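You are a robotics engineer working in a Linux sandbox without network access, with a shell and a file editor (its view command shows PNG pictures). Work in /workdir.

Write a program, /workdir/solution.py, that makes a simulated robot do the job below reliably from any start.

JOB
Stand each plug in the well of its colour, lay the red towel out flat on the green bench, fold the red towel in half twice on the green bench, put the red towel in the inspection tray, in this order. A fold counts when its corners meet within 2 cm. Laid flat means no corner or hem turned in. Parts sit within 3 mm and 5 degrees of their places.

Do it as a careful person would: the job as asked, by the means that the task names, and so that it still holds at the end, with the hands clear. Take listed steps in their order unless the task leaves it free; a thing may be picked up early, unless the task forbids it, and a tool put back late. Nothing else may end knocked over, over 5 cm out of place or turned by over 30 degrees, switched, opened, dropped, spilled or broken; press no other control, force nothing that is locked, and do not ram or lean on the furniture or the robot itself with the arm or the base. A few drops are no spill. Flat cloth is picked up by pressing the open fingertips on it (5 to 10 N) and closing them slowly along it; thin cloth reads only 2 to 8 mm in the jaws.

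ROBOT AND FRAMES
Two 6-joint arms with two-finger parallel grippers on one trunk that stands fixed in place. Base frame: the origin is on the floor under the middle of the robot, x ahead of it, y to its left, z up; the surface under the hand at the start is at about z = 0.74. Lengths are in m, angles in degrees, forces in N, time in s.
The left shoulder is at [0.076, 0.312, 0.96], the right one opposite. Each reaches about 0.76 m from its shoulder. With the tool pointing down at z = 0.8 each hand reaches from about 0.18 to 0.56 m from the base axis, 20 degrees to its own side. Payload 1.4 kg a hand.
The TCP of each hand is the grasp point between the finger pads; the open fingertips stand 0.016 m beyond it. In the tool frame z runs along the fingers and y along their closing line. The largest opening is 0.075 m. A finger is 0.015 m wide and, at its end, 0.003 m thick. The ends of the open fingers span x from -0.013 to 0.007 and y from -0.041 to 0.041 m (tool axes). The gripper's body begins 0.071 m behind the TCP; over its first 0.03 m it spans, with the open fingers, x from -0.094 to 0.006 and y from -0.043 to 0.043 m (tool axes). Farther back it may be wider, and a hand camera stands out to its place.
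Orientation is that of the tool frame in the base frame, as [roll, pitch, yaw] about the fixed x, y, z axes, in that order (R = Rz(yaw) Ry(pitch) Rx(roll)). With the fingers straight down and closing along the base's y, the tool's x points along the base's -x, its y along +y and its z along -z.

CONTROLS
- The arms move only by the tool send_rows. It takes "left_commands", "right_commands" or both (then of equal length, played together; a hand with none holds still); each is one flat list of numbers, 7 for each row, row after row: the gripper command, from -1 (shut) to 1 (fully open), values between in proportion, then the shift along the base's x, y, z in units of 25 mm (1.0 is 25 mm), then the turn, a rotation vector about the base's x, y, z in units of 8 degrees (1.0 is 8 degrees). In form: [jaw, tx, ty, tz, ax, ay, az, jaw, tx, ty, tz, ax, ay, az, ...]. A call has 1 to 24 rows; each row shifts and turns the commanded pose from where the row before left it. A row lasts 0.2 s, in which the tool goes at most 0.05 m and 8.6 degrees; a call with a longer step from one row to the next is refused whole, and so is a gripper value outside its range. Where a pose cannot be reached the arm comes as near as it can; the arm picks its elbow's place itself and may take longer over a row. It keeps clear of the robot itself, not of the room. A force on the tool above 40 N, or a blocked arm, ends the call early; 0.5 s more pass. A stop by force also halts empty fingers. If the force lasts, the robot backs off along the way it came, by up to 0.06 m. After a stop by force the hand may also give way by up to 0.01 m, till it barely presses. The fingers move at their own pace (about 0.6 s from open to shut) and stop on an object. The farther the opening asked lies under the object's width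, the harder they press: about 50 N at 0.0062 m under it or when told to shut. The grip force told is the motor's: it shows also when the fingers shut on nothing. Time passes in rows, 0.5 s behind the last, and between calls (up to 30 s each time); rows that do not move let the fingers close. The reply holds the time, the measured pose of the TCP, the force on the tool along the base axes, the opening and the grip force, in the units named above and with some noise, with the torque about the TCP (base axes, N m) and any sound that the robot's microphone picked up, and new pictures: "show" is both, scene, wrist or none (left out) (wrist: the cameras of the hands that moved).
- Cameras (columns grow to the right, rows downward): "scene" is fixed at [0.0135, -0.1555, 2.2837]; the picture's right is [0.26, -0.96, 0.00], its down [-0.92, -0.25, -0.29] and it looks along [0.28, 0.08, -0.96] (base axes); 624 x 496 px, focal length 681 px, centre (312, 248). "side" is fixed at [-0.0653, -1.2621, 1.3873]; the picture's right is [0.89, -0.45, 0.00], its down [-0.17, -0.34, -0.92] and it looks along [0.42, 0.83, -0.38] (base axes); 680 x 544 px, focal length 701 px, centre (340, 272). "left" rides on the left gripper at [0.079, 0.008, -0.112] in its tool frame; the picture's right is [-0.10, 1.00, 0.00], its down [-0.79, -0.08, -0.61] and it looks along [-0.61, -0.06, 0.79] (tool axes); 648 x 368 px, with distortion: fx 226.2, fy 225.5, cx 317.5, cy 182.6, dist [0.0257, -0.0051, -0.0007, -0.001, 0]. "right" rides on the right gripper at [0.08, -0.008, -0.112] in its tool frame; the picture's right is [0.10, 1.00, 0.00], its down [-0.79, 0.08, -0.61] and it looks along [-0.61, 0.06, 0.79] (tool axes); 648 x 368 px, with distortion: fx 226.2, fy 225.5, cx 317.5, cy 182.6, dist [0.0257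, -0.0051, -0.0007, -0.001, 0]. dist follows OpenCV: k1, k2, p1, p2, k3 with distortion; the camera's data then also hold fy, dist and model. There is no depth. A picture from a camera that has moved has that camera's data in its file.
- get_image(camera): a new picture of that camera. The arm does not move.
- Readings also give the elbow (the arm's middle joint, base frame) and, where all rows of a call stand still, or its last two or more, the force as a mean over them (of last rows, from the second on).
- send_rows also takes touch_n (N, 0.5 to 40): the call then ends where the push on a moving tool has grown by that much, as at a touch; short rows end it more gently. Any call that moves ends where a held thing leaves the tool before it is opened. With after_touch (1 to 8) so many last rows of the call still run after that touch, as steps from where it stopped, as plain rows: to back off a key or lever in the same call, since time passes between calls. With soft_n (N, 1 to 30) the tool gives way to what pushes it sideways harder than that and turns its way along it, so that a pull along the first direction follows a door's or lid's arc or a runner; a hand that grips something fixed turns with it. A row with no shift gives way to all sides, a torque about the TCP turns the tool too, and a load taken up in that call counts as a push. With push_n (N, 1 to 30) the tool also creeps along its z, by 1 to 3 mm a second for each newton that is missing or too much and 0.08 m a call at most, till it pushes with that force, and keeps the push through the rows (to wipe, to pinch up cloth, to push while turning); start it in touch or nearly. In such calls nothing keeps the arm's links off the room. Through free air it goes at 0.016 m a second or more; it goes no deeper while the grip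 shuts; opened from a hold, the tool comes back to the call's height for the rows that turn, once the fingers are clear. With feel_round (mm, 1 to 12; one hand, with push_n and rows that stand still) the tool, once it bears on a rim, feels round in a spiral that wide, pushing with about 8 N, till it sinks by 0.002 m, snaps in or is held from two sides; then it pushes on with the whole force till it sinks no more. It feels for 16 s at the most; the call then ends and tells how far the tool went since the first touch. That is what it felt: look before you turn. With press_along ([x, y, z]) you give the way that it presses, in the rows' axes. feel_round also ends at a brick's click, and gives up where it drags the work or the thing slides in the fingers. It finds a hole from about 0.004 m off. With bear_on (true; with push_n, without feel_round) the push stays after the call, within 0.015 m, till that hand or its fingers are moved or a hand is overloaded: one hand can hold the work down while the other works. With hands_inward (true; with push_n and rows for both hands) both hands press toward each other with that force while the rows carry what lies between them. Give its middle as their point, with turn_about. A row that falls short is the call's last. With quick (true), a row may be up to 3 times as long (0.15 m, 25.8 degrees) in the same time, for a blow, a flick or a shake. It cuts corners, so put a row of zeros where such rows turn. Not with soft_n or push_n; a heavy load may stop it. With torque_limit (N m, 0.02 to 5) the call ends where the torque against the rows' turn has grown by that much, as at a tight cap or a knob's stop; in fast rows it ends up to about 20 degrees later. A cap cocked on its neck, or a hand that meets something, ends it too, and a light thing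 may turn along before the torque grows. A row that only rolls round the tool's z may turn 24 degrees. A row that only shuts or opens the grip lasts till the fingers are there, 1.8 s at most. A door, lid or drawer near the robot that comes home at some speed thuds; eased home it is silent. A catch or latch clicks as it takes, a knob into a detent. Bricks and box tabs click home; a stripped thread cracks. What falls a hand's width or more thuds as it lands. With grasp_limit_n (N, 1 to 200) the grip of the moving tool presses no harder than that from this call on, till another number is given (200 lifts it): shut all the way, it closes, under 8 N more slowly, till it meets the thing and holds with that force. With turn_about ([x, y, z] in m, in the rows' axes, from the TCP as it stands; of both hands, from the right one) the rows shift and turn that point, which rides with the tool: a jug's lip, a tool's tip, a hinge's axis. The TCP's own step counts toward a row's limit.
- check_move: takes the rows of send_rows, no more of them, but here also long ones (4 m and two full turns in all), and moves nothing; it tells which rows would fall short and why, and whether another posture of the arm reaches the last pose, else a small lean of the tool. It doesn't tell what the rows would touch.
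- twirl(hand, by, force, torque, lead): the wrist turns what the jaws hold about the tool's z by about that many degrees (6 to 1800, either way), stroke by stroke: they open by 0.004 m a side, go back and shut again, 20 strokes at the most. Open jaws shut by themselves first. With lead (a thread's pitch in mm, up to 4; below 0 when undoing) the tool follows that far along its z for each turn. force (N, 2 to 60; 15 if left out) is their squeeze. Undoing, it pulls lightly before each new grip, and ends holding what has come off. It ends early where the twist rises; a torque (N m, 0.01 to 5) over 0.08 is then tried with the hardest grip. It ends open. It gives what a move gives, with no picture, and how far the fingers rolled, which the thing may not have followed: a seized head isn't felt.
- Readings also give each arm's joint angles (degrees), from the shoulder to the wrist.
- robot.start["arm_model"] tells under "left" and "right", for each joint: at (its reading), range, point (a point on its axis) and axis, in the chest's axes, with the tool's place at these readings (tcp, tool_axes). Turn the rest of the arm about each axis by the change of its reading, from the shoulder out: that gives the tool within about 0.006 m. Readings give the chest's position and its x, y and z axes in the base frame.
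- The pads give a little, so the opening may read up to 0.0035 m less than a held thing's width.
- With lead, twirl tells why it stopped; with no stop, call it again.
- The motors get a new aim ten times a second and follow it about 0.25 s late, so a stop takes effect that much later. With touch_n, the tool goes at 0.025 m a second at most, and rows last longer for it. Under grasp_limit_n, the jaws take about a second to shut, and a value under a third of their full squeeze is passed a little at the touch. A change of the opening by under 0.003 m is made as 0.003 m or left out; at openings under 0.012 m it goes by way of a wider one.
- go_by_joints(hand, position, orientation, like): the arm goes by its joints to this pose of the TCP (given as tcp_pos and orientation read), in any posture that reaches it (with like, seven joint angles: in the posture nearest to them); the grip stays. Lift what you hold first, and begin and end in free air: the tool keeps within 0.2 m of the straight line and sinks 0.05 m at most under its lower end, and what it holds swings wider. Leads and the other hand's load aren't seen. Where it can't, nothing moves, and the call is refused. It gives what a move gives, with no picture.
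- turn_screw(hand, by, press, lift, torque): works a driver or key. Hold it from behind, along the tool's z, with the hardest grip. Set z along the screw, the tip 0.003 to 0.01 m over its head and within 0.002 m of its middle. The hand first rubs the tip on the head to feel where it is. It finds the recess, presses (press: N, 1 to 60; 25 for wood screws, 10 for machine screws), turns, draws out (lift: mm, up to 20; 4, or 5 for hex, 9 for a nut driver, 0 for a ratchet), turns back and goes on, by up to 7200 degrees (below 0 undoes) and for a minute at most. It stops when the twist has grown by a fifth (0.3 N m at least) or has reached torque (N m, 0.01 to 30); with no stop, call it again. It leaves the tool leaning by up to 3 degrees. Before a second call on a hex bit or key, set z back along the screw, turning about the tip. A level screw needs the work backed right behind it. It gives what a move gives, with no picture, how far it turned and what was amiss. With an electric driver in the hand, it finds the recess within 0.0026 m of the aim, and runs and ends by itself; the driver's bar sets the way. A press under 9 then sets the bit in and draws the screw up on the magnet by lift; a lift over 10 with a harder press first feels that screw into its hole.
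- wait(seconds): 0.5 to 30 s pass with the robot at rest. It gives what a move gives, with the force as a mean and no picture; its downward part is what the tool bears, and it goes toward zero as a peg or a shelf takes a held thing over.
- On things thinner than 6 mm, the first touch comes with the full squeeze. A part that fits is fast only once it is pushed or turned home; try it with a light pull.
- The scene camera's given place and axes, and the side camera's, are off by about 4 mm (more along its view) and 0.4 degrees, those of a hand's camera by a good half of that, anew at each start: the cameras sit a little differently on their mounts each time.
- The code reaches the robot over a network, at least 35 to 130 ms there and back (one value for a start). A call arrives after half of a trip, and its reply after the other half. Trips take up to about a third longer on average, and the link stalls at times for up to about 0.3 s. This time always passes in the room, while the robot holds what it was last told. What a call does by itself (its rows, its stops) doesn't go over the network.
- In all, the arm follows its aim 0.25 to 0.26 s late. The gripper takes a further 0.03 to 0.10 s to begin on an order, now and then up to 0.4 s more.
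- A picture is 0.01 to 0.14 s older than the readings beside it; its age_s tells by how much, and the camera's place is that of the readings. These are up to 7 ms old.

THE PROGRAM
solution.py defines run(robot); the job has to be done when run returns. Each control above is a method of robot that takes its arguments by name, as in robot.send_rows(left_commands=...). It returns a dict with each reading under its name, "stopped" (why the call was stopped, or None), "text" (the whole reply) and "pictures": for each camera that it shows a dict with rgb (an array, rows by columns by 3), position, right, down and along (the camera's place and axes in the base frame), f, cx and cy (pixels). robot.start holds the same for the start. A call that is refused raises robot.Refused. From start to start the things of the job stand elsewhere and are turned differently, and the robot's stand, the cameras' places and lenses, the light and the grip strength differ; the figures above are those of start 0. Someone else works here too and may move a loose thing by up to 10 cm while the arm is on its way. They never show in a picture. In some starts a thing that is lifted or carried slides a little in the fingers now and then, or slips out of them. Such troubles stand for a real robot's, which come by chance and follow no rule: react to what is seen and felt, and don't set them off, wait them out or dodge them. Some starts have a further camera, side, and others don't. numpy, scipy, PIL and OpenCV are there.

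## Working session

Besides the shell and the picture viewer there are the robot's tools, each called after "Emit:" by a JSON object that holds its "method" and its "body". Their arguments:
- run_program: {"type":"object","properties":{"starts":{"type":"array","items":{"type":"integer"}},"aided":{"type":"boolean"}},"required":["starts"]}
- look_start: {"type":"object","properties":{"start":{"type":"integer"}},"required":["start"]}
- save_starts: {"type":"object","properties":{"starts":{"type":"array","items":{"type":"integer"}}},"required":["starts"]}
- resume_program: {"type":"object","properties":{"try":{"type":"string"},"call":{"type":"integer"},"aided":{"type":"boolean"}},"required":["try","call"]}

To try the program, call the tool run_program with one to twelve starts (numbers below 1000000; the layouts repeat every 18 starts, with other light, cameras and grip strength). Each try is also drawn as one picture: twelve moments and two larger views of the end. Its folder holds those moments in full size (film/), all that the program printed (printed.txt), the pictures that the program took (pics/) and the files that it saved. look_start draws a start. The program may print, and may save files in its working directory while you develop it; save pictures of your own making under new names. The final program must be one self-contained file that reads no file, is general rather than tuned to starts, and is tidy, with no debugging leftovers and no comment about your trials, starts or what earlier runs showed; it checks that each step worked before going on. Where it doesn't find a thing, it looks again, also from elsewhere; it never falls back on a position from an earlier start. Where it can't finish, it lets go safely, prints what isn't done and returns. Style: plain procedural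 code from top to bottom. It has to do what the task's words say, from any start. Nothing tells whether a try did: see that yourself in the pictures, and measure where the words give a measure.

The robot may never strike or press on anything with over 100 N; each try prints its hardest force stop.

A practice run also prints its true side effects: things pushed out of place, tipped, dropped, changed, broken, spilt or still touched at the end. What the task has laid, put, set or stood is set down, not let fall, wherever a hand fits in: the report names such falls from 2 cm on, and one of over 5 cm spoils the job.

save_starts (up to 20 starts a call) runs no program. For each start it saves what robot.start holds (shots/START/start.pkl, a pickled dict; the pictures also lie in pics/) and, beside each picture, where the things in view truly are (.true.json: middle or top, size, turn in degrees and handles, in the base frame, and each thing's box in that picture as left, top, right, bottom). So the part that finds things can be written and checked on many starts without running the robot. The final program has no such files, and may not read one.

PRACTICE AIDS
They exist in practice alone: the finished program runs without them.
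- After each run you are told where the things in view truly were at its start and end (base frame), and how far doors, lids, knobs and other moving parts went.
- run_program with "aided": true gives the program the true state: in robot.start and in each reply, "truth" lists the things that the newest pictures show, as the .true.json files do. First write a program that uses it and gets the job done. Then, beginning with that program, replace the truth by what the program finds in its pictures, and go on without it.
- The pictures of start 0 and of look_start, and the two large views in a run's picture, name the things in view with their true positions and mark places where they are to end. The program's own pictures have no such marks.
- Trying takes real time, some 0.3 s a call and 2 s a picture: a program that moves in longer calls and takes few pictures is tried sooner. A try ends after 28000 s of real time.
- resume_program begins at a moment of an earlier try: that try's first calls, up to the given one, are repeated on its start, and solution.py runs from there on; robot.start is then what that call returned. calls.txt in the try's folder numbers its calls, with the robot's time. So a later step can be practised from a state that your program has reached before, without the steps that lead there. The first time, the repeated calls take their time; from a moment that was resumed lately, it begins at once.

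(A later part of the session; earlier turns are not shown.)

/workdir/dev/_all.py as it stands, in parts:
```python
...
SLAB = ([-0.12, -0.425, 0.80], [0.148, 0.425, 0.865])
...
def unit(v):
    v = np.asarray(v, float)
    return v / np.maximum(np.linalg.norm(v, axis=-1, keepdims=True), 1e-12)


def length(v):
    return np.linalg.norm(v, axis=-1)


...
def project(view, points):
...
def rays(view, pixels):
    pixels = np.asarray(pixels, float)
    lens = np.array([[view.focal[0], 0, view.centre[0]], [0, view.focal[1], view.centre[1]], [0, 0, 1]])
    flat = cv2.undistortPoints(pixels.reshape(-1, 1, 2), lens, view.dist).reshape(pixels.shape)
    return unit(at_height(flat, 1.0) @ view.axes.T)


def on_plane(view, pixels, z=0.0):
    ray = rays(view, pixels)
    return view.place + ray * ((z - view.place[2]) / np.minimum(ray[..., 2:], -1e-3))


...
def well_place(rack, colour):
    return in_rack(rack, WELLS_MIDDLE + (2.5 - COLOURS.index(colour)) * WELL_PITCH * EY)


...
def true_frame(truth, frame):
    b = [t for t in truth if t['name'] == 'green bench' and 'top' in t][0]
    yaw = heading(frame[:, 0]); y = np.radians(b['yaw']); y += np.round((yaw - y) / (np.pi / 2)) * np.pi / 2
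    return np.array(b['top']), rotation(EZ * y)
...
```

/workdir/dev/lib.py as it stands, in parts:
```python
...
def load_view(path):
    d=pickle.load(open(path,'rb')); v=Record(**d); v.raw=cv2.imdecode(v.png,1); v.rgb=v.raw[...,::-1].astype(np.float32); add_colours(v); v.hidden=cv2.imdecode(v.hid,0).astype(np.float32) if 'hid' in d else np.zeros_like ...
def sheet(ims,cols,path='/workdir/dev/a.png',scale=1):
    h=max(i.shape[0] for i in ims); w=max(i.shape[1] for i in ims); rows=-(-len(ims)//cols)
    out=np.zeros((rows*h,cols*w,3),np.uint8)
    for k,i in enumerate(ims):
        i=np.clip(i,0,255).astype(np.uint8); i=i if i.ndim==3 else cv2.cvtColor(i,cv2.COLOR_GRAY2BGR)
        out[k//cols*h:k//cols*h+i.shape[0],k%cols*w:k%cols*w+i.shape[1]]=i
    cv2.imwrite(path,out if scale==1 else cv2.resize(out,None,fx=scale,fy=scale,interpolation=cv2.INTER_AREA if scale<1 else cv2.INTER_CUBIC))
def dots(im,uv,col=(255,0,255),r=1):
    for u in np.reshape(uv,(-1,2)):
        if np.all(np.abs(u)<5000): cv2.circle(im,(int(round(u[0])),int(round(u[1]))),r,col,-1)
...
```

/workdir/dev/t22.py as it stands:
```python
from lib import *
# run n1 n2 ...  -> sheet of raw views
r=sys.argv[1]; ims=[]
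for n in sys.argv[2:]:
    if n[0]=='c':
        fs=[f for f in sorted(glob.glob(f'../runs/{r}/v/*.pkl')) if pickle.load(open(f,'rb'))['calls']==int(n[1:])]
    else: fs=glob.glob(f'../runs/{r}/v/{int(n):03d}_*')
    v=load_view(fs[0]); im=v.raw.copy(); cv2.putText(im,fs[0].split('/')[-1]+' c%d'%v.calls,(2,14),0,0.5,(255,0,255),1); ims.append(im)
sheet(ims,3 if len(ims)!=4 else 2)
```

View /workdir/dev/a.png

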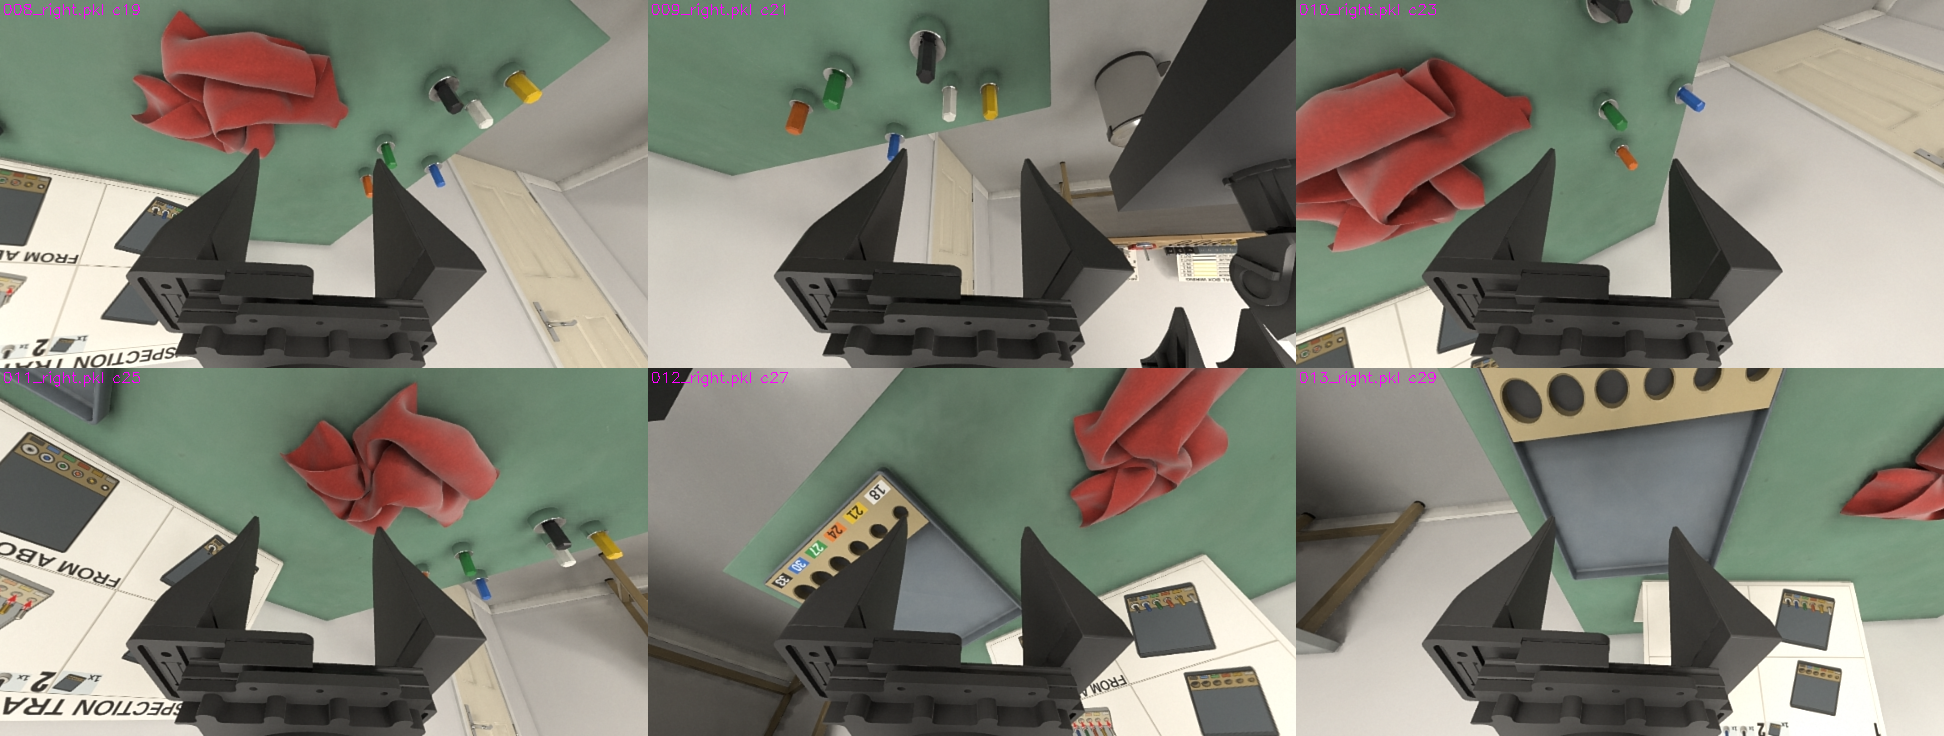

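```bash
cd /workdir; ls runs/008_start5/pics | head -24; cat runs/008_start5/pics/$(ls runs/008_start5/pics | grep right.json | sed -n 2p); head -c 900 runs/008_start5/calls.txt; grep -h calibrated runs/00[678]*/notes.txt | cut -c1-150
```

```text
000_left.json
000_left.png
000_right.json
000_right.png
000_scene.json
000_scene.png
000_side.json
000_side.png
001_scene.json
001_scene.png
003_scene.json
003_scene.png
005_left.json
005_left.png
008_left.json
008_left.png
010_left.json
010_left.png
013_left.json
013_left.png
015_left.json
015_left.png
018_left.json
018_left.png
{"position": [0.276, -0.0905, 0.993], "right": [-0.4516, 0.8869, 0.0972], "down": [0.5113, 0.168, 0.8428], "along": [0.7311, 0.4303, -0.5293], "f": 226.2, "cx": 317.5, "cy": 182.6, "fy": 225.5, "dist": [0.0257, -0.0051, -0.0007, -0.001, 0], "model": "radial", "age_s": 0.05}1 0.1 s get_image
2 3.2 s send_rows
3 3.3 s get_image
4 7.3 s send_rows
5 7.4 s get_image
6 10.3 s send_rows
7 10.4 s get_image
8 13.2 s send_rows
9 13.3 s get_image
10 16.4 s send_rows
11 16.4 s get_image
12 19.5 s send_rows
13 19.6 s get_image
14 23.4 s send_rows
15 23.5 s get_image
16 29.0 s send_rows
17 30.1 s send_rows
18 35.2 s send_rows
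19 35.3 s get_image
20 37.9 s send_rows
21 38.0 s get_image
22 41.2 s send_rows
23 41.2 s get_image
24 44.4 s send_rows
25 44.5 s get_image
26 48.1 s send_rows
27 48.1 s get_image
28 51.0 s send_rows
29 51.0 s get_image
30 53.6 s send_rows
31 53.7 s get_image
32 58.6 s send_rows
33 58.7 s get_image
34 60.9 s send_rows
35 61.0 s get_image
36 71.2 s send_rows
37 72.2 s send_rows
38 72.2 s get_image
39 73.5 s send_rows
40 75.6 s send_rows
41 76.5 s send_rows
42 78.1 s send_rows
43 79.6 s send_rows
44 82.0 s send_rows
45 83.8 s send_rows
46 86.0 s send[9] calibrated left 3 4 [-0.077 -0.011  0.019  1.588 -1.699  0.712 -0.011  0.053 -0.   ] [ 1.516 -6.671  1.483 -0.151 -1.488  0.374]
[15] calibrated right 3 5 [ 0.54   0.165  0.143  2.934  0.516 -1.436  0.006  0.099  0.013] [11.297 -5.446  1.808  1.819 -1.993  0.439]
[11] calibrated left 3 4 [ 0.509 -0.042  0.031  1.253  0.341 -3.522 -0.045  0.116  0.002] [-1.953  3.727  0.927 -1.573 -0.693  1.215]
[17] calibrated right 3 5 [ 0.034  0.041 -0.023  0.147  1.531  1.888 -0.009  0.045  0.006] [-4.303  4.334  2.534 -0.459  2.458  0.459]
[11] calibrated left 3 8 [ 0.174 -0.125 -0.025 -0.367  0.835  1.825 -0.122  0.042  0.003] [-4.305 -1.654  2.356 -0.203 -0.126 -1.466]
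[17] calibrated right 3 4 [ 0.279 -0.004 -0.088 -1.099  1.392  0.625 -0.019  0.019  0.003] [-9.477  1.159  2.501 -2.9   -0.626  3.031]
[12] calibrated left 3 8 [ 0.     0.073  0.034  0.934  0.752 -0.95   0.004  0.095  0.013] [-0.722 10.42   3.467 -0.1    2.984  1.405]
[20] calibrated right 3 7 [-0.426  0.025  0.013  1.313 -0.665  1.774 -0.026  0.101  0.017] [-0.906  0.026  2.412  1.325  1.677  0.942]
[11] calibrated left 3 5 [ 0.248  0.166  0.149  3.982 -0.263  0.707  0.072  0.045 -0.   ] [19.472 -8.192 -0.033  0.638 -0.499 -0.76 ]
[17] calibrated right 3 5 [ 0.045  0.009  0.033  0.33  -0.687 -0.964 -0.089 -0.012  0.01 ] [ 2.818 -7.43   3.658 -0.99   1.423  5.882]
[11] calibrated left 3 5 [ 0.161  0.076 -0.06  -0.174 -1.711 -0.173  0.05   0.067  0.012] [-6.185 -8.578  2.392  1.508  0.832  0.044]
[19] calibrated right 3 4 [0.228 0.222 0.052 1.423 1.218 2.25  0.083 0.037 0.004] [ 6.38  -3.632  3.9   -0.778 -0.054  3.3  ]
[17] calibrated left 4 [-0.02   0.182 -0.162  1.554 -1.589  0.742  0.199  0.798  0.501] [ 0.133 -0.57  -1.481 -0.081 -1.281  0.63 ]
[35] calibrated right 7 [ 0.441  0.484 -0.075  2.925  0.093 -1.461  0.321  0.81   0.502] [ 9.971  2.166 -0.585  2.111 -1.85   1.088]
[19] calibrated left 6 [ 0.322  0.18  -0.105  1.267  0.502 -3.745  0.364  0.871  0.6  ] [ 1.452  3.793 -0.922 -1.245 -0.358  1.429]
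[35] calibrated right 6 [ 0.461  0.456 -0.17  -0.305  1.162  2.327  0.296  0.615  0.486] [-3.213  1.363  1.452 -0.408  2.615  0.532]
[20] calibrated left 5 [ 0.164  0.478 -0.012  0.841  1.143 -0.793  0.42   0.736  0.503] [ 1.421 10.062  2.506  0.137  2.955  1.839]
[34] calibrated right 5 [-0.174  0.582 -0.181  1.42  -0.488  1.704  0.365  0.765  0.501] [1.745 5.12  0.779 1.996 1.839 1.331]
[16] calibrated left 4 [ 0.283 -0.247  0.18   4.592  0.178 -0.269  0.114  0.737  0.496] [21.421 -4.094 -4.373 -2.326 -1.242  2.326]
[34] calibrated right 7 [-0.249  0.288 -0.112  0.007 -1.302 -1.381  0.283  0.429  0.534] [ 2.775 -7.052  0.654 -0.787  1.362  6.177]
[18] calibrated left 5 [ 0.037  0.008 -0.056 -0.42  -0.257 -1.986  0.183  0.445  0.502] [ 2.042 -0.067 -1.001  0.799 -1.185  0.244]
[36] calibrated right 5 [-0.506  0.512 -0.141  0.787 -1.06  -0.151  0.301  0.492  0.43 ] [ 4.635 -0.733  0.1   -1.612 -0.247  4.216]
[20] calibrated left 6 [ 0.406  0.2   -0.554 -3.819  1.576  1.798  0.291  0.537  0.546] [-23.064   5.002   0.194   3.586   0.533  -3.761]
[38] calibrated right 5 [-0.087  0.532 -0.39  -2.313 -1.256  0.22   0.329  0.58   0.464] [-15.681   1.809   2.569  -0.835  -0.246   1.28 ]
[17] calibrated left 5 [-0.119  0.163 -0.165  1.609 -1.595  0.659  0.194  0.785  0.51 ] [ 0.626 -0.241 -1.524 -0.128 -1.373  0.641]
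[35] calibrated right 7 [ 0.496  0.476 -0.091  2.976  0.107 -1.43   0.313  0.82   0.492] [10.024  2.165 -1.096  2.156 -1.794  1.093]
[20] calibrated left 5 [ 0.168  0.476 -0.01   0.793  1.158 -0.765  0.445  0.753  0.52 ] [1.451 9.921 2.491 0.156 2.877 1.824]
[34] calibrated right 5 [-0.185  0.596 -0.219  1.567 -0.46   1.735  0.333  0.727  0.484] [1.984 5.208 0.604 2.072 1.775 1.46 ]
[15] calibrated left 3 [ 0.099  0.26  -0.138 -0.678  0.643 -1.812  0.245  0.369  0.491] [ 0.757  4.619 -0.703  2.902 -0.454 -1.749]
[33] calibrated right 5 [-0.258  0.055  0.041 -0.142 -1.808  3.614  0.313  0.431  0.566] [ 6.152 -2.811  0.935 -3.305  2.116  0.438]
[18] calibrated left 5 [ 0.02  -0.005 -0.048 -0.444 -0.248 -1.81   0.172  0.455  0.491] [ 1.796 -0.006 -1.444  0.661 -1.359  0.184]
[36] calibrated right 5 [-0.529  0.518 -0.152  0.767 -1.047 -0.186  0.292  0.48   0.418] [ 4.648 -1.357 -0.58  -1.642 -0.162  4.151]
[20] calibrated left 6 [ 0.398  0.253 -0.493 -3.879  1.61   1.803  0.291  0.52   0.536] [-22.937   5.111   0.771   3.633   0.505  -3.719]
[38] calibrated right 5 [-0.075  0.586 -0.413 -2.36  -1.296  0.203  0.35   0.584  0.472] [-15.839   1.539   3.026  -0.83   -0.174   1.358]
[15] calibrated left 4 [-0.251 -0.073 -0.156  0.667 -1.338 -0.612  0.153  0.598  0.519] [ 0.964 -4.817 -4.654  1.995  0.946  0.35 ]
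[33] calibrated right 0 [ 0.073  0.07  -0.228 -3.063  6.327 -3.712  0.228  0.352  0.501] [-10.284  19.6    -1.249  -0.756  -0.066   3.581]
```

```bash
cd /workdir; grep -v "view\|tip \|  rack\|  held\|STOP stopped in row . (.* hand): the force on the tool changed" runs/008_start15/notes.txt | cut -c1-190 | head -90
```

```text
[3] rack [-0.262 -0.289  0.   ] leaflet (array([0.134, 0.112, 0.   ]), 0.215)
[15] calibrated left 3 [ 0.099  0.26  -0.138 -0.678  0.643 -1.812  0.245  0.369  0.491] [ 0.757  4.619 -0.703  2.902 -0.454 -1.749]
[33] calibrated right 5 [-0.258  0.055  0.041 -0.142 -1.808  3.614  0.313  0.431  0.566] [ 6.152 -2.811  0.935 -3.305  2.116  0.438]
[33] CHECKPOINT cal call 33 clock 54.9
[44] PLAN blue right 0.8661 [-0.039  0.197  0.   ] [0. 0. 1.] [-0.255 -0.347  0.008] -0.0
[48]   plug blue 0.88 [-3.809  3.093 -0.   ] (array([-0.04 ,  0.195,  0.028]), 0) 0.0 
[54] gripped right [-0.042  0.197  0.047] F [-2.4, 0.4, -1.0] w 0.0132 51.3 
[63] down right [-0.254 -0.346  0.056] F [0.1, -0.6, 0.7] w 0.0132 51.4  [ 0.667  0.172 -0.145]
[66]   plug blue 0.96 [-1.807  1.864 -0.   ] (array([-0.253, -0.348,  0.036]), 0) 0.0 [-0.43   1.055  0.   ]
[66] PLAN orange right 3.708 [-0.277  0.375  0.   ] [0. 0. 1.] [-0.255 -0.267  0.008] -15.0
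[70]   plug orange 0.83 [-0.345  0.912 -0.   ] (array([-0.275,  0.375,  0.028]), 0) 0.0 
[79] gripped right [-0.276  0.375  0.043] F [-0.5, -0.3, 0.4] w 0.0147 51.6 
[91] down right [-0.255 -0.267  0.053] F [0.1, 0.3, -0.5] w 0.0147 51.2  [-0.972  0.26  -0.93 ]
[94]   plug orange 0.86 [-0.686  0.906 -0.   ] (array([-0.254, -0.268,  0.036]), 0) 0.0 [0. 0. 0.]
[94] PLAN green right 7.8663 [-0.23   0.378  0.   ] [0. 0. 1.] [-0.209  0.202  0.   ] 24.0
[98]   plug green 0.95 [-2.034 -1.228 -0.   ] (array([-0.229,  0.378,  0.028]), 0) 0.0 
[107] gripped right [-0.23   0.378  0.045] F [-2.7, 0.2, -1.4] w 0.0132 51.0 
[111] set down right [-0.208  0.203  0.042] F [-0.3, 0.5, 2.6] w 0.0132 50.9 stopped in row 7 [ 0.    -0.    -0.003]
[113] PLAN green right 3.3732 [-0.209  0.202  0.   ] [0. 0. 1.] [-0.255 -0.307  0.008] -0.0
[117]   plug green 0.86 [-1.243  0.449 -0.   ] (array([-0.206,  0.202,  0.028]), 0) 0.0 
[124] gripped right [-0.206  0.204  0.044] F [-0.9, 0.5, 1.6] w 0.0132 51.0 
[134] down right [-0.253 -0.31   0.052] F [-0.1, 0.7, 7.8] w 0.0132 51.1  [ 0.23  -0.023  0.521]
[137]   plug green 0.76 [-1.385  1.407 -0.   ] (array([-0.253, -0.308,  0.036]), 0) 0.0 [0.    0.195 0.   ]
[137] PLAN black right 4.0287 [-0.174  0.368  0.   ] [0. 0. 1.] [-0.255 -0.387  0.008] -30.0
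[141]   plug black None None (array([-0.134,  0.419,  0.028]), 0) None 
[143]   plug black None None (array([-0.134,  0.419,  0.028]), 0) None 
[145]   plug black 0.85 [-2.508  1.499 -7.191] (array([-0.134,  0.419,  0.028]), 0) 0.0 
[145] PLAN yellow right 16.71 [0.055 0.374 0.   ] [0. 0. 1.] [-0.049  0.042  0.   ] 54.0
[148]   plug yellow 0.98 [-4.96  -3.044 -0.   ] (array([0.059, 0.375, 0.028]), 0) 0.0 
[155] gripped right [0.055 0.374 0.043] F [0.6, 0.6, 0.2] w 0.0145 46.8 
[159] set down right [-0.041  0.046  0.045] F [-0.8, 0.3, 4.6] w 0.0145 47.6  [0.006 0.003 0.001]
[161] PLAN yellow right 6.3704 [-0.049  0.042  0.   ] [0. 0. 1.] [-0.255 -0.227  0.008] -15.0
[165]   plug yellow 0.96 [-3.071  1.39  -0.   ] (array([-0.037,  0.047,  0.028]), 0) 0.0 
[174] gripped right [-0.039  0.047  0.044] F [-0.2, -0.1, 1.3] w 0.0147 50.6 
[184] down right [-0.253 -0.228  0.051] F [-0.4, 0.5, 3.6] w 0.0147 51.0  [ 0.263  0.663 -1.368]
[187]   plug yellow 0.8 [-0.303  1.503 -0.   ] (array([-0.254, -0.228,  0.036]), 0) 0.0 [0.391 0.195 0.   ]
[187] PLAN black right 8.3174 [-0.137  0.42   0.   ] [0. 0. 1.] [-0.049  0.042  0.   ] 36.0
[191]   plug black 0.83 [-4.027 -3.892 -0.   ] (array([-0.134,  0.419,  0.028]), 0) 0.0 
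[200] gripped right [-0.137  0.419  0.048] F [2.9, 1.7, 1.1] w 0.0147 45.9 
[204] set down right [-0.034  0.051  0.049] F [-0.4, -0.1, 1.2] w 0.0134 38.8 stopped in row 8 [0.011 0.007 0.001]
[206] PLAN black right 0.1222 [-0.049  0.042  0.   ] [0. 0. 1.] [-0.255 -0.387  0.008] -0.0
[210]   plug black None None (array([-0.034,  0.048,  0.028]), 0) None 
[212]   plug black None None (array([-0.034,  0.048,  0.028]), 0) None 
[214]   plug black 0.79 [-1.831  0.138 -2.086] (array([-0.034,  0.048,  0.028]), 0) 0.0 
[214] PLAN black right 0.1223 [-0.036  0.048  0.   ] [0. 0. 1.] [-0.255 -0.387  0.008] -0.0
[217]   plug black 0.7 [-3.471  2.151 -0.   ] (array([-0.034,  0.048,  0.028]), 0) 0.0 
[226] gripped right [-0.036  0.05   0.044] F [0.0, 0.2, 0.8] w 0.0134 51.2 
[235] down right [-0.255 -0.386  0.053] F [0.9, 0.1, -0.5] w 0.0134 50.7  [-0.267 -0.023 -0.034]
[238]   plug black 0.77 [-1.093  2.169 -0.   ] (array([-0.254, -0.388,  0.036]), 0) 0.0 [-0.43   1.055  0.   ]
[242] CHECKPOINT plugs call 242 clock 382.2
[244] TOWEL start [-0.188  0.083  0.001 -0.105  0.015  0.018 -0.279  0.1    0.001 -0.328  0.164  0.001] open 0.24 top 0.068 sides [0.162 0.109 0.194 0.081]
[245] HOLD right 0.3232 [-0.124  0.027  0.   ] -0.0 0.42 -0.08
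[249] on cloth right [-0.125  0.028  0.018] F [0.1, -0.4, 1.9] w 0.0504 0.0  [ 0.506 -0.045  1.935]
[250] pressed right [-0.125  0.029  0.014] F [-3.1, -0.7, 11.8] w 0.0502 0.2  [ 0.366  0.48  -1.649]
[251] pinched right [-0.125  0.029  0.014] F [0.2, -2.4, 11.3] w 0.0018 51.4  [ 0.652  0.752 -1.53 ]
[252] raised right [-0.125  0.029  0.022] F [-1.0, -0.1, -0.4] w 0.0018 50.6  [-0.135  0.338  6.131]
[254] hanging right [-0.204  0.405  0.443] F [4.7, 1.1, 1.7] w 0.0018 50.8 
[255] TOWEL hang [-0.163  0.398  0.14  -0.186  0.385  0.446 -0.22   0.432  0.157 -0.261  0.361  0.004] open 0.15 top 0.458 sides [0.171 0.307 0.295 0.173]
[257] laid right [-0.201 -0.079  0.038] F [-0.6, 0.7, 1.0] w 0.0018 50.7 
[261] TOWEL lay0 [-0.194  0.138  0.001 -0.225 -0.109  0.01  -0.178  0.16   0.003 -0.294  0.272  0.002] open 0.35 top 0.059 sides [0.167 0.249 0.273 0.161]
[264] CHECKPOINT lay0 call 264 clock 427.1
[264] HOLD right 0.1629 [-0.29  0.25  0.  ] -0.0 0.42 -0.08
[271] on cloth right [-0.289  0.247  0.018] F [-0.9, -1.1, 1.9] w 0.0495 0.0  [ 0.641 -1.075  2.339]
[272] pressed right [-0.288  0.247  0.017] F [-1.7, 0.6, 9.9] w 0.0495 0.1  [ 1.356 -1.206  0.84 ]
[273] STOP stopped in row 9 (right hand): the held thing left the tool; the commanded pose is now the measured one
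[273] pinched right [-0.281  0.247  0.018] F [1.5, 1.3, 4.2] w 0.0048 0.1 stopped in row 9 [ 8.951 -1.078  1.935]
[274] raised right [-0.282  0.246  0.026] F [1.2, 0.8, -1.7] w 0.0 39.3  [ 8.095 -1.896 10.474]
[278] TOWEL lay1 [-0.194  0.137  0.001 -0.228 -0.11   0.008 -0.182  0.162  0.003 -0.31   0.263  0.003] open 0.36 top 0.056 sides [0.171 0.249 0.276 0.163]
[281] CHECKPOINT lay1 call 281 clock 450.3
[281] HOLD right 0.1633 [-0.305  0.242  0.   ] -0.0 0.42 -0.08
[288] on cloth right [-0.305  0.239  0.019] F [-1.2, -1.2, 1.3] w 0.0499 0.0  [-0.224 -0.75   3.012]
[289] pressed right [-0.304  0.239  0.017] F [0.0, 0.8, 8.7] w 0.0499 0.0  [ 0.434 -0.955  0.863]
[290] pinched right [-0.298  0.239  0.017] F [2.2, 0.5, 11.0] w 0.0 39.5  [ 6.259 -0.443  0.948]
[291] raised right [-0.304  0.239  0.023] F [1.7, 1.7, -1.0] w 0.0 39.9  [ 0.321 -0.939  6.662]
[295] TOWEL lay2 [-0.194  0.137  0.001 -0.228 -0.11   0.007 -0.187  0.165  0.003 -0.324  0.257  0.002] open 0.36 top 0.056 sides [0.177 0.249 0.277 0.165]
[298] CHECKPOINT lay2 call 298 clock 474.0
```

```bash
cd /workdir; sed -n 33,46p runs/008_start15/calls.txt; awk -F'[][]' '$2>=33 && $2<=45' runs/008_start15/notes.txt | cut -c1-200;  awk -F'[][]' '$2>=237 && $2<=243' runs/008_start15/notes.txt | cut -c1-200; cat runs/008_start15/printed.txt; ls runs/008_start15 runs/008_start15/film; python3 -c "
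import json
for t in json.load(open('shots/15/pics/000_scene.true.json')) if False else []: print(t)
"; ls shots/15 shots/15/pics
```

```text
33 55.0 s get_image
34 56.8 s send_rows
35 56.9 s get_image
36 62.6 s send_rows
37 64.0 s send_rows
38 66.6 s send_rows
39 67.3 s send_rows
40 68.5 s send_rows
41 71.9 s send_rows
42 72.0 s get_image
43 72.9 s send_rows
44 73.0 s get_image
45 81.6 s send_rows
46 83.1 s send_rows
[33] view right agree 53 surprise 0.1 [ 0.363 -0.158 -0.125] [-0.05  -0.023 -0.033]
[33]   tip right -1 [-0.236 -0.037]
[33]   tip right 1 [ 0.056 -0.024]
[33] calibrated right 5 [-0.258  0.055  0.041 -0.142 -1.808  3.614  0.313  0.431  0.566] [ 6.152 -2.811  0.935 -3.305  2.116  0.438]
[33] CHECKPOINT cal call 33 clock 54.9
[44] PLAN blue right 0.8661 [-0.039  0.197  0.   ] [0. 0. 1.] [-0.255 -0.347  0.008] -0.0
[238] view right agree 101 surprise 0.3 [-0.027 -0.356 -0.411] [-0.045  0.049 -0.061]
[238]   plug black 0.77 [-1.093  2.169 -0.   ] (array([-0.254, -0.388,  0.036]), 0) 0.0 [-0.43   1.055  0.   ]
[242] CHECKPOINT plugs call 242 clock 382.2
TROUBLE not in their wells: the white plugs
runs/008_start15:
calls.txt
film
film.png
notes.txt
pics
printed.txt
solution.py
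state_cal.pkl
state_lay0.pkl
state_lay1.pkl
state_lay2.pkl
state_plugs.pkl
v

runs/008_start15/film:
00_0s.png
01_14s.png
02_50s.png
03_69s.png
04_87s.png
05_130s.png
06_174s.png
07_259s.png
08_328s.png
09_382s.png
10_472s.png
11_474s.png
shots/15:
pics
start.pkl

shots/15/pics:
000_left.json
000_left.png
000_left.true.json
000_right.json
000_right.png
000_right.true.json
000_scene.json
000_scene.png
000_scene.true.json
000_side.json
000_side.png
000_side.true.json
```

View /workdir/runs/008_start15/film.png

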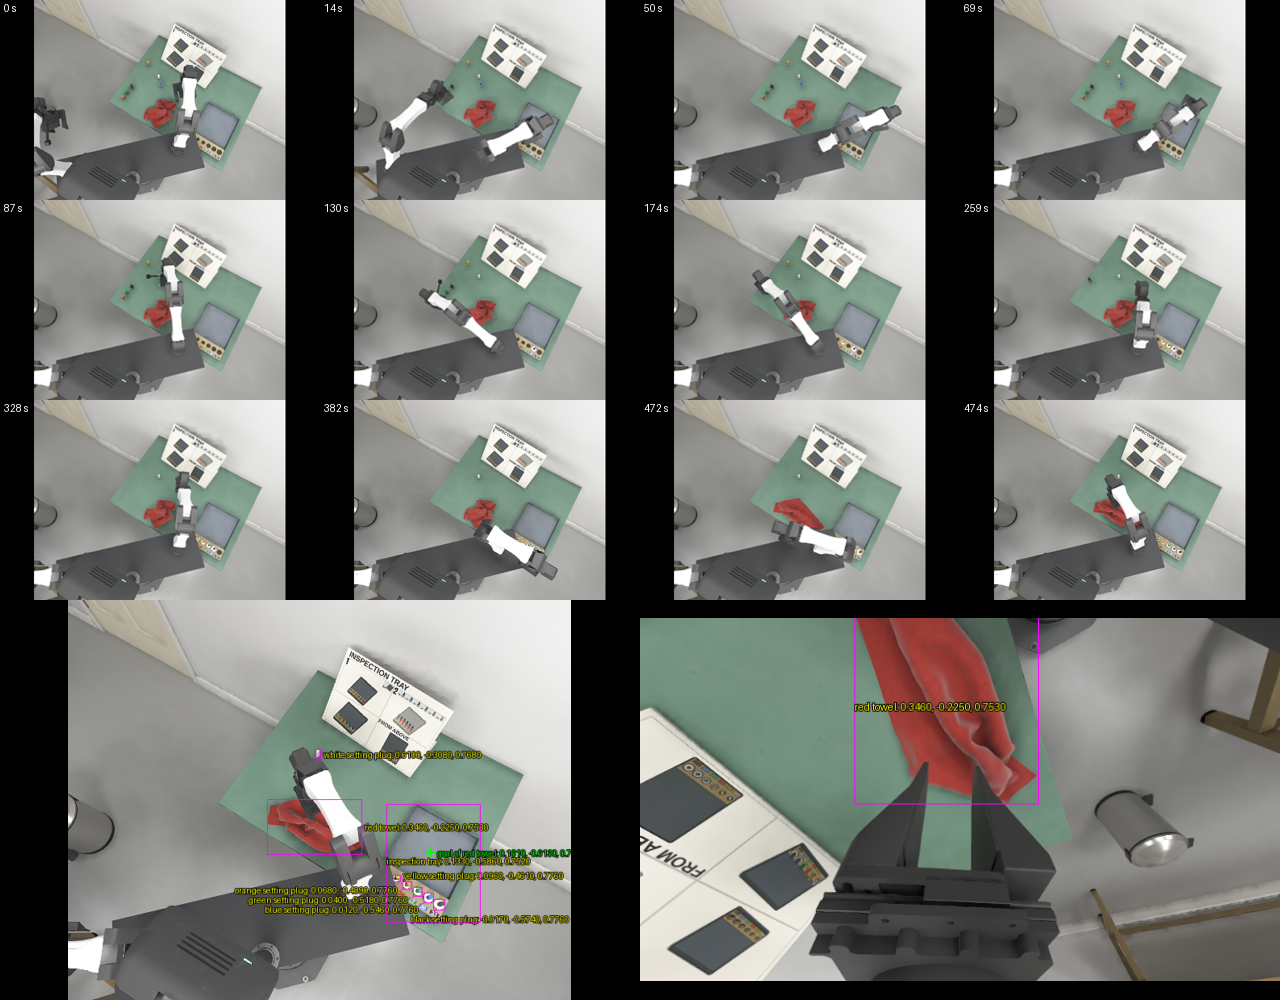

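```bash
cd /workdir/dev; awk -F'[][]' '$2>=174 && $2<=188' ../runs/008_start15/notes.txt | grep view | cut -c1-100; python3 t22.py 008_start15 c187 c183 c178 c238 2>&1 | tail -1; cat ../shots/15/pics/000_scene.true.json | python3 -c "
import json,sys
d=json.load(sys.stdin)
for t in (d if isinstance(d,list) else d['things'] if 'things' in d else d.values()): print(str(t)[:330])
" | head -30
```

```text
[177] view right agree 139 surprise 2.7 [ 0.894  0.697 -0.394] [ 0.06  -0.319 -0.075]
[180] view right agree 111 surprise 1.5 [ 0.826  1.035 -0.496] [ 0.019 -0.149  0.023]
[187] view right agree 111 surprise 1.2 [ 0.885  0.603 -0.456] [ 0.01  -0.111  0.107]
IndexError: list index out of range
{'name': 'white setting plug', 'centre': [0.61, -0.308, 0.768], 'size': [0.018, 0.018, 0.056], 'yaw': 146.0, 'tilt': 0, 'foot_top_z': [0.74, 0.796], 'box': [307, 185, 313, 197]}
{'name': 'yellow setting plug', 'centre': [0.744, -0.255, 0.768], 'size': [0.021, 0.021, 0.056], 'yaw': 78.0, 'tilt': 0, 'foot_top_z': [0.74, 0.796], 'box': [280, 151, 287, 164]}
{'name': 'orange setting plug', 'centre': [0.508, -0.019, 0.768], 'size': [0.024, 0.024, 0.056], 'yaw': 116.0, 'tilt': 0, 'foot_top_z': [0.74, 0.796], 'box': [217, 236, 227, 249]}
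{'name': 'green setting plug', 'centre': [0.542, -0.05, 0.768], 'size': [0.027, 0.027, 0.056], 'yaw': 147.0, 'tilt': 0, 'foot_top_z': [0.74, 0.796], 'box': [226, 223, 236, 236]}
{'name': 'blue setting plug', 'centre': [0.547, -0.313, 0.768], 'size': [0.03, 0.03, 0.056], 'yaw': 140.0, 'tilt': 0, 'foot_top_z': [0.74, 0.796], 'box': [311, 203, 321, 217]}
{'name': 'black setting plug', 'centre': [0.58, -0.095, 0.768], 'size': [0.033, 0.032, 0.056], 'yaw': -126.0, 'tilt': 0, 'foot_top_z': [0.74, 0.796], 'box': [238, 209, 249, 223]}
{'name': 'red towel', 'centre': [0.349, -0.272, 0.759], 'corners': [[0.321, -0.131, 0.741], [0.24, -0.222, 0.752], [0.373, -0.394, 0.758], [0.433, -0.267, 0.759]], 'top_z': 0.808, 'own_corners': [[0.363, -0.287, 0.741], [0.373, -0.394, 0.758], [0.31, -0.211, 0.741], [0.321, -0.131, 0.741]], 'lies_open': 0.24, 'box': [272, 248, 3
{'name': 'green bench', 'top': [0.437, -0.479, 0.74], 'size': [0.9, 0.68], 'yaw': -135.0}
{'name': 'inspection tray', 'top': [0.161, -0.613, 0.744], 'size': [0.236, 0.238], 'yaw': -135.0}
{'name': 'inspection tray', 'centre': [0.133, -0.585, 0.752], 'size': [0.25, 0.33, 0.024], 'yaw': -135.0, 'tilt': 0, 'foot_top_z': [0.74, 0.764], 'box': [400, 253, 511, 399]}
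{'name': 'inspection leaflet', 'centre': [0.669, -0.57, 0.873], 'size': [0.42, 0.193, 0.265], 'yaw': -141.0, 'tilt': 0, 'foot_top_z': [0.74, 1.005], 'box': [315, 59, 479, 220]}
```

```bash
cd /workdir/dev; cat > t26.py <<'E'
from lib import *
r='008_start15'; ims=[]
job=Record(**pickle.load(open(f'../runs/{r}/state_cal.pkl','rb'))[0])
for f in sorted(glob.glob(f'../runs/{r}/v/*right.pkl')):
    d=pickle.load(open(f,'rb'))
    if d['calls'] not in (177,187,238,83,85,86,87,88): continue
    v=load_view(f); im=cv2.resize(v.raw,None,fx=1.5,fy=1.5)
    C=np.array(list(itertools.product(*np.transpose(SLAB))))
    for a,b in itertools.combinations(C,2):
        if np.count_nonzero(a-b)==1:
            P=(np.linspace(a,b,200)-job.origin)@job.frame
            P=P[unit(P-v.place)@v.axes[:,2]>0.45]
            dots(im,project(v,P)*1.5+0.25,r=0)
    cv2.putText(im,str(d['calls']),(2,14),0,0.5,(255,0,255),1); ims.append(im)
sheet(ims[:4],2)
print(job.frame@well_place(job.rack,'white')+job.origin)
E
python3 t26.py
```

```text
[ 0.131 -0.432  0.74 ]
```

View /workdir/dev/a.png

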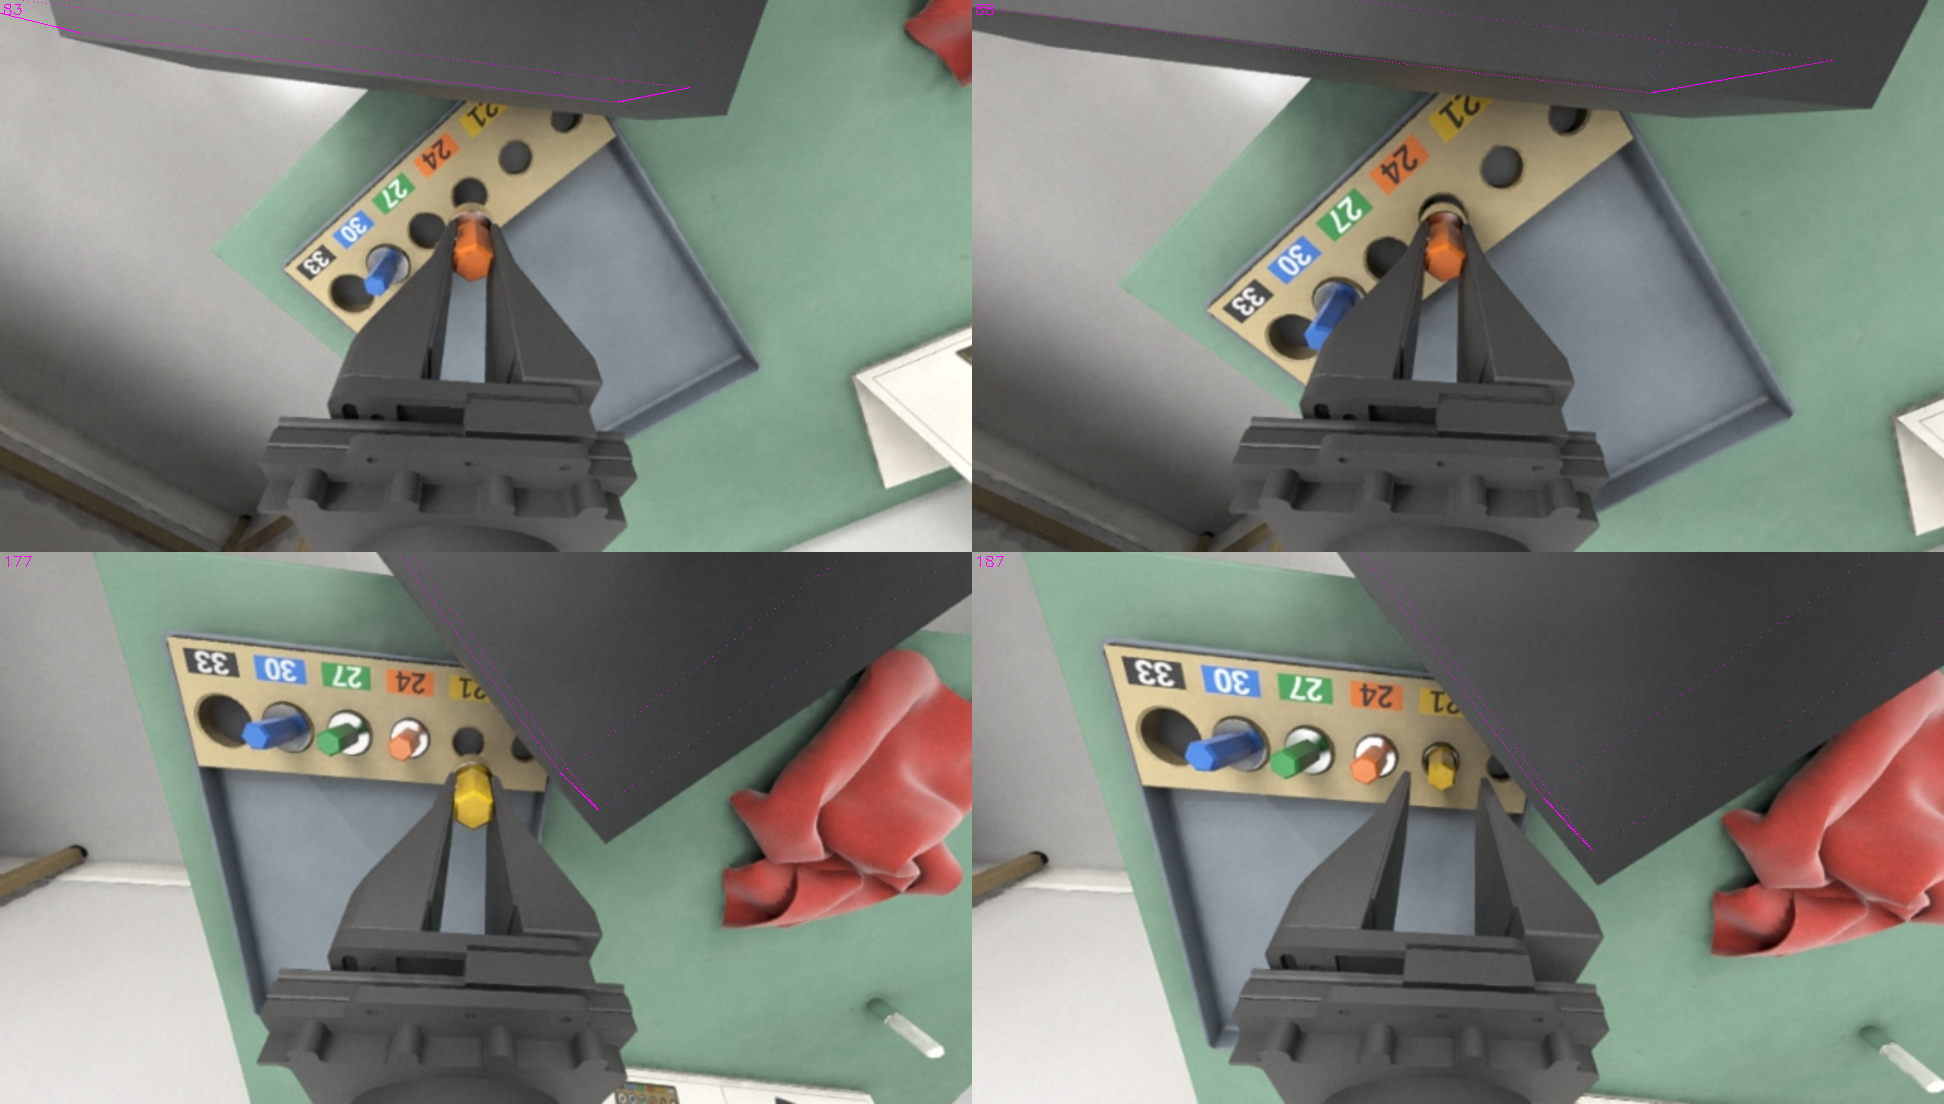

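```bash
cd /workdir/dev; cat > t27.py <<'E'
from lib import *
r='008_start15'; V={}
for f in sorted(glob.glob(f'../runs/{r}/v/*right.pkl')):
    d=pickle.load(open(f,'rb'))
    if d['calls'] in (177,187,83,86): V[d['calls']]=load_view(f)
v=V[83]; o,F=true_frame(v.truth0,v.frame)
def tri(obs):
    A=np.zeros((3,3)); b=np.zeros(3); R=[]
    for k,p in obs.items():
        d=rays(V[k],(np.array(p,float)-0.25)/1.5); M=np.eye(3)-np.outer(d,d); A+=M; b+=M@V[k].place; R.append((M,V[k].place))
    X=np.linalg.solve(A,b); return F@X+o,[round(1000*length(M@(X-p)),1) for M,p in R]
print(tri({83:(727,114),86:(900,108),177:(606,291),187:(626,332)}))
print(tri({83:(655,120),86:(713,117)}))
print(tri({83:(197,68),86:(78,46)}))
for z in (0.83,0.84,0.85,0.86,0.87): print(z,[F@on_plane(V[k],np.array(p)/1.5,z-0.74)+o for k,p in ((83,(655,120)),(86,(713,117)),(83,(197,68)),(86,(78,46)))])
for k in V: print(k,F@V[k].place+o)
print(F@well_place(v.rack,'white')+o, o, v.origin)
E
python3 t27.py
```

```text
Traceback (most recent call last):
  File "/workdir/dev/t27.py", line 12, in <module>
    print(tri({83:(727,114),86:(900,108),177:(606,291),187:(626,332)}))
          ~~~^^^^^^^^^^^^^^^^^^^^^^^^^^^^^^^^^^^^^^^^^^^^^^^^^^^^^^^^^
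  File "/workdir/dev/t27.py", line 10, in tri
    d=rays(V[k],(np.array(p,float)-0.25)/1.5); M=np.eye(3)-np.outer(d,d); A+=M; b+=M@V[k].place; R.append((M,V[k].place))
           ~^^^
KeyError: 86
```

```bash
cd /workdir/dev; sed -i 's/(177,187,83,86)/(177,187,83,88)/; s/86:(/88:(/g; s/(86,(/(88,(/g' t27.py; python3 t27.py
```

```text
(array([ 0.164, -0.431,  0.857]), [np.float64(0.3), np.float64(0.6), np.float64(0.4), np.float64(0.6)])
(array([ 0.184, -0.428,  0.762]), [np.float64(0.2), np.float64(0.2)])
(array([-0.079, -0.432,  0.794]), [np.float64(0.1), np.float64(0.1)])
0.83 [array([ 0.15 , -0.433,  0.83 ]), array([ 0.139, -0.434,  0.83 ]), array([-0.054, -0.434,  0.83 ]), array([-0.045, -0.435,  0.83 ])]
0.84 [array([ 0.146, -0.434,  0.84 ]), array([ 0.132, -0.435,  0.84 ]), array([-0.047, -0.435,  0.84 ]), array([-0.036, -0.436,  0.84 ])]
0.85 [array([ 0.141, -0.435,  0.85 ]), array([ 0.125, -0.436,  0.85 ]), array([-0.04 , -0.435,  0.85 ]), array([-0.026, -0.436,  0.85 ])]
0.86 [array([ 0.136, -0.436,  0.86 ]), array([ 0.119, -0.437,  0.86 ]), array([-0.033, -0.436,  0.86 ]), array([-0.017, -0.437,  0.86 ])]
0.87 [array([ 0.131, -0.436,  0.87 ]), array([ 0.112, -0.438,  0.87 ]), array([-0.026, -0.437,  0.87 ]), array([-0.008, -0.438,  0.87 ])]
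83 [ 0.066 -0.446  1.004]
88 [ 0.062 -0.445  0.946]
177 [ 0.065 -0.435  1.003]
187 [ 0.06  -0.431  0.977]
[ 0.125 -0.431  0.74 ] [ 0.437 -0.479  0.74 ] [ 0.443 -0.478  0.74 ]
```

```bash
cd /workdir/dev; python3 - <<'E'
import cv2,numpy as np
a=cv2.imread('../shots/15/pics/000_side.png'); print(a.shape)
import glob
f=sorted(glob.glob('../runs/008_start15/pics/*side.png')); print(f)
b=cv2.imread(f[1]) if len(f)>1 else a
cv2.imwrite('a.png',cv2.resize(np.hstack([a,b]),None,fx=1.4,fy=1.4,interpolation=cv2.INTER_CUBIC))
E
cat ../shots/15/pics/000_side.json
```

```text
(544, 680, 3)
['../runs/008_start15/pics/000_side.png', '../runs/008_start15/pics/280_side.png', '../runs/008_start15/pics/291_side.png', '../runs/008_start15/pics/298_side.png', '../runs/008_start15/pics/316_side.png', '../runs/008_start15/pics/334_side.png']
{"position": [0.815, 0.6435, 1.298], "right": [-0.9364, 0.351, 0.0], "down": [0.149, 0.3975, -0.9054], "along": [-0.3178, -0.8478, -0.4245], "f": 747.3, "cx": 340.0, "cy": 272.0, "age_s": 0.028}
```

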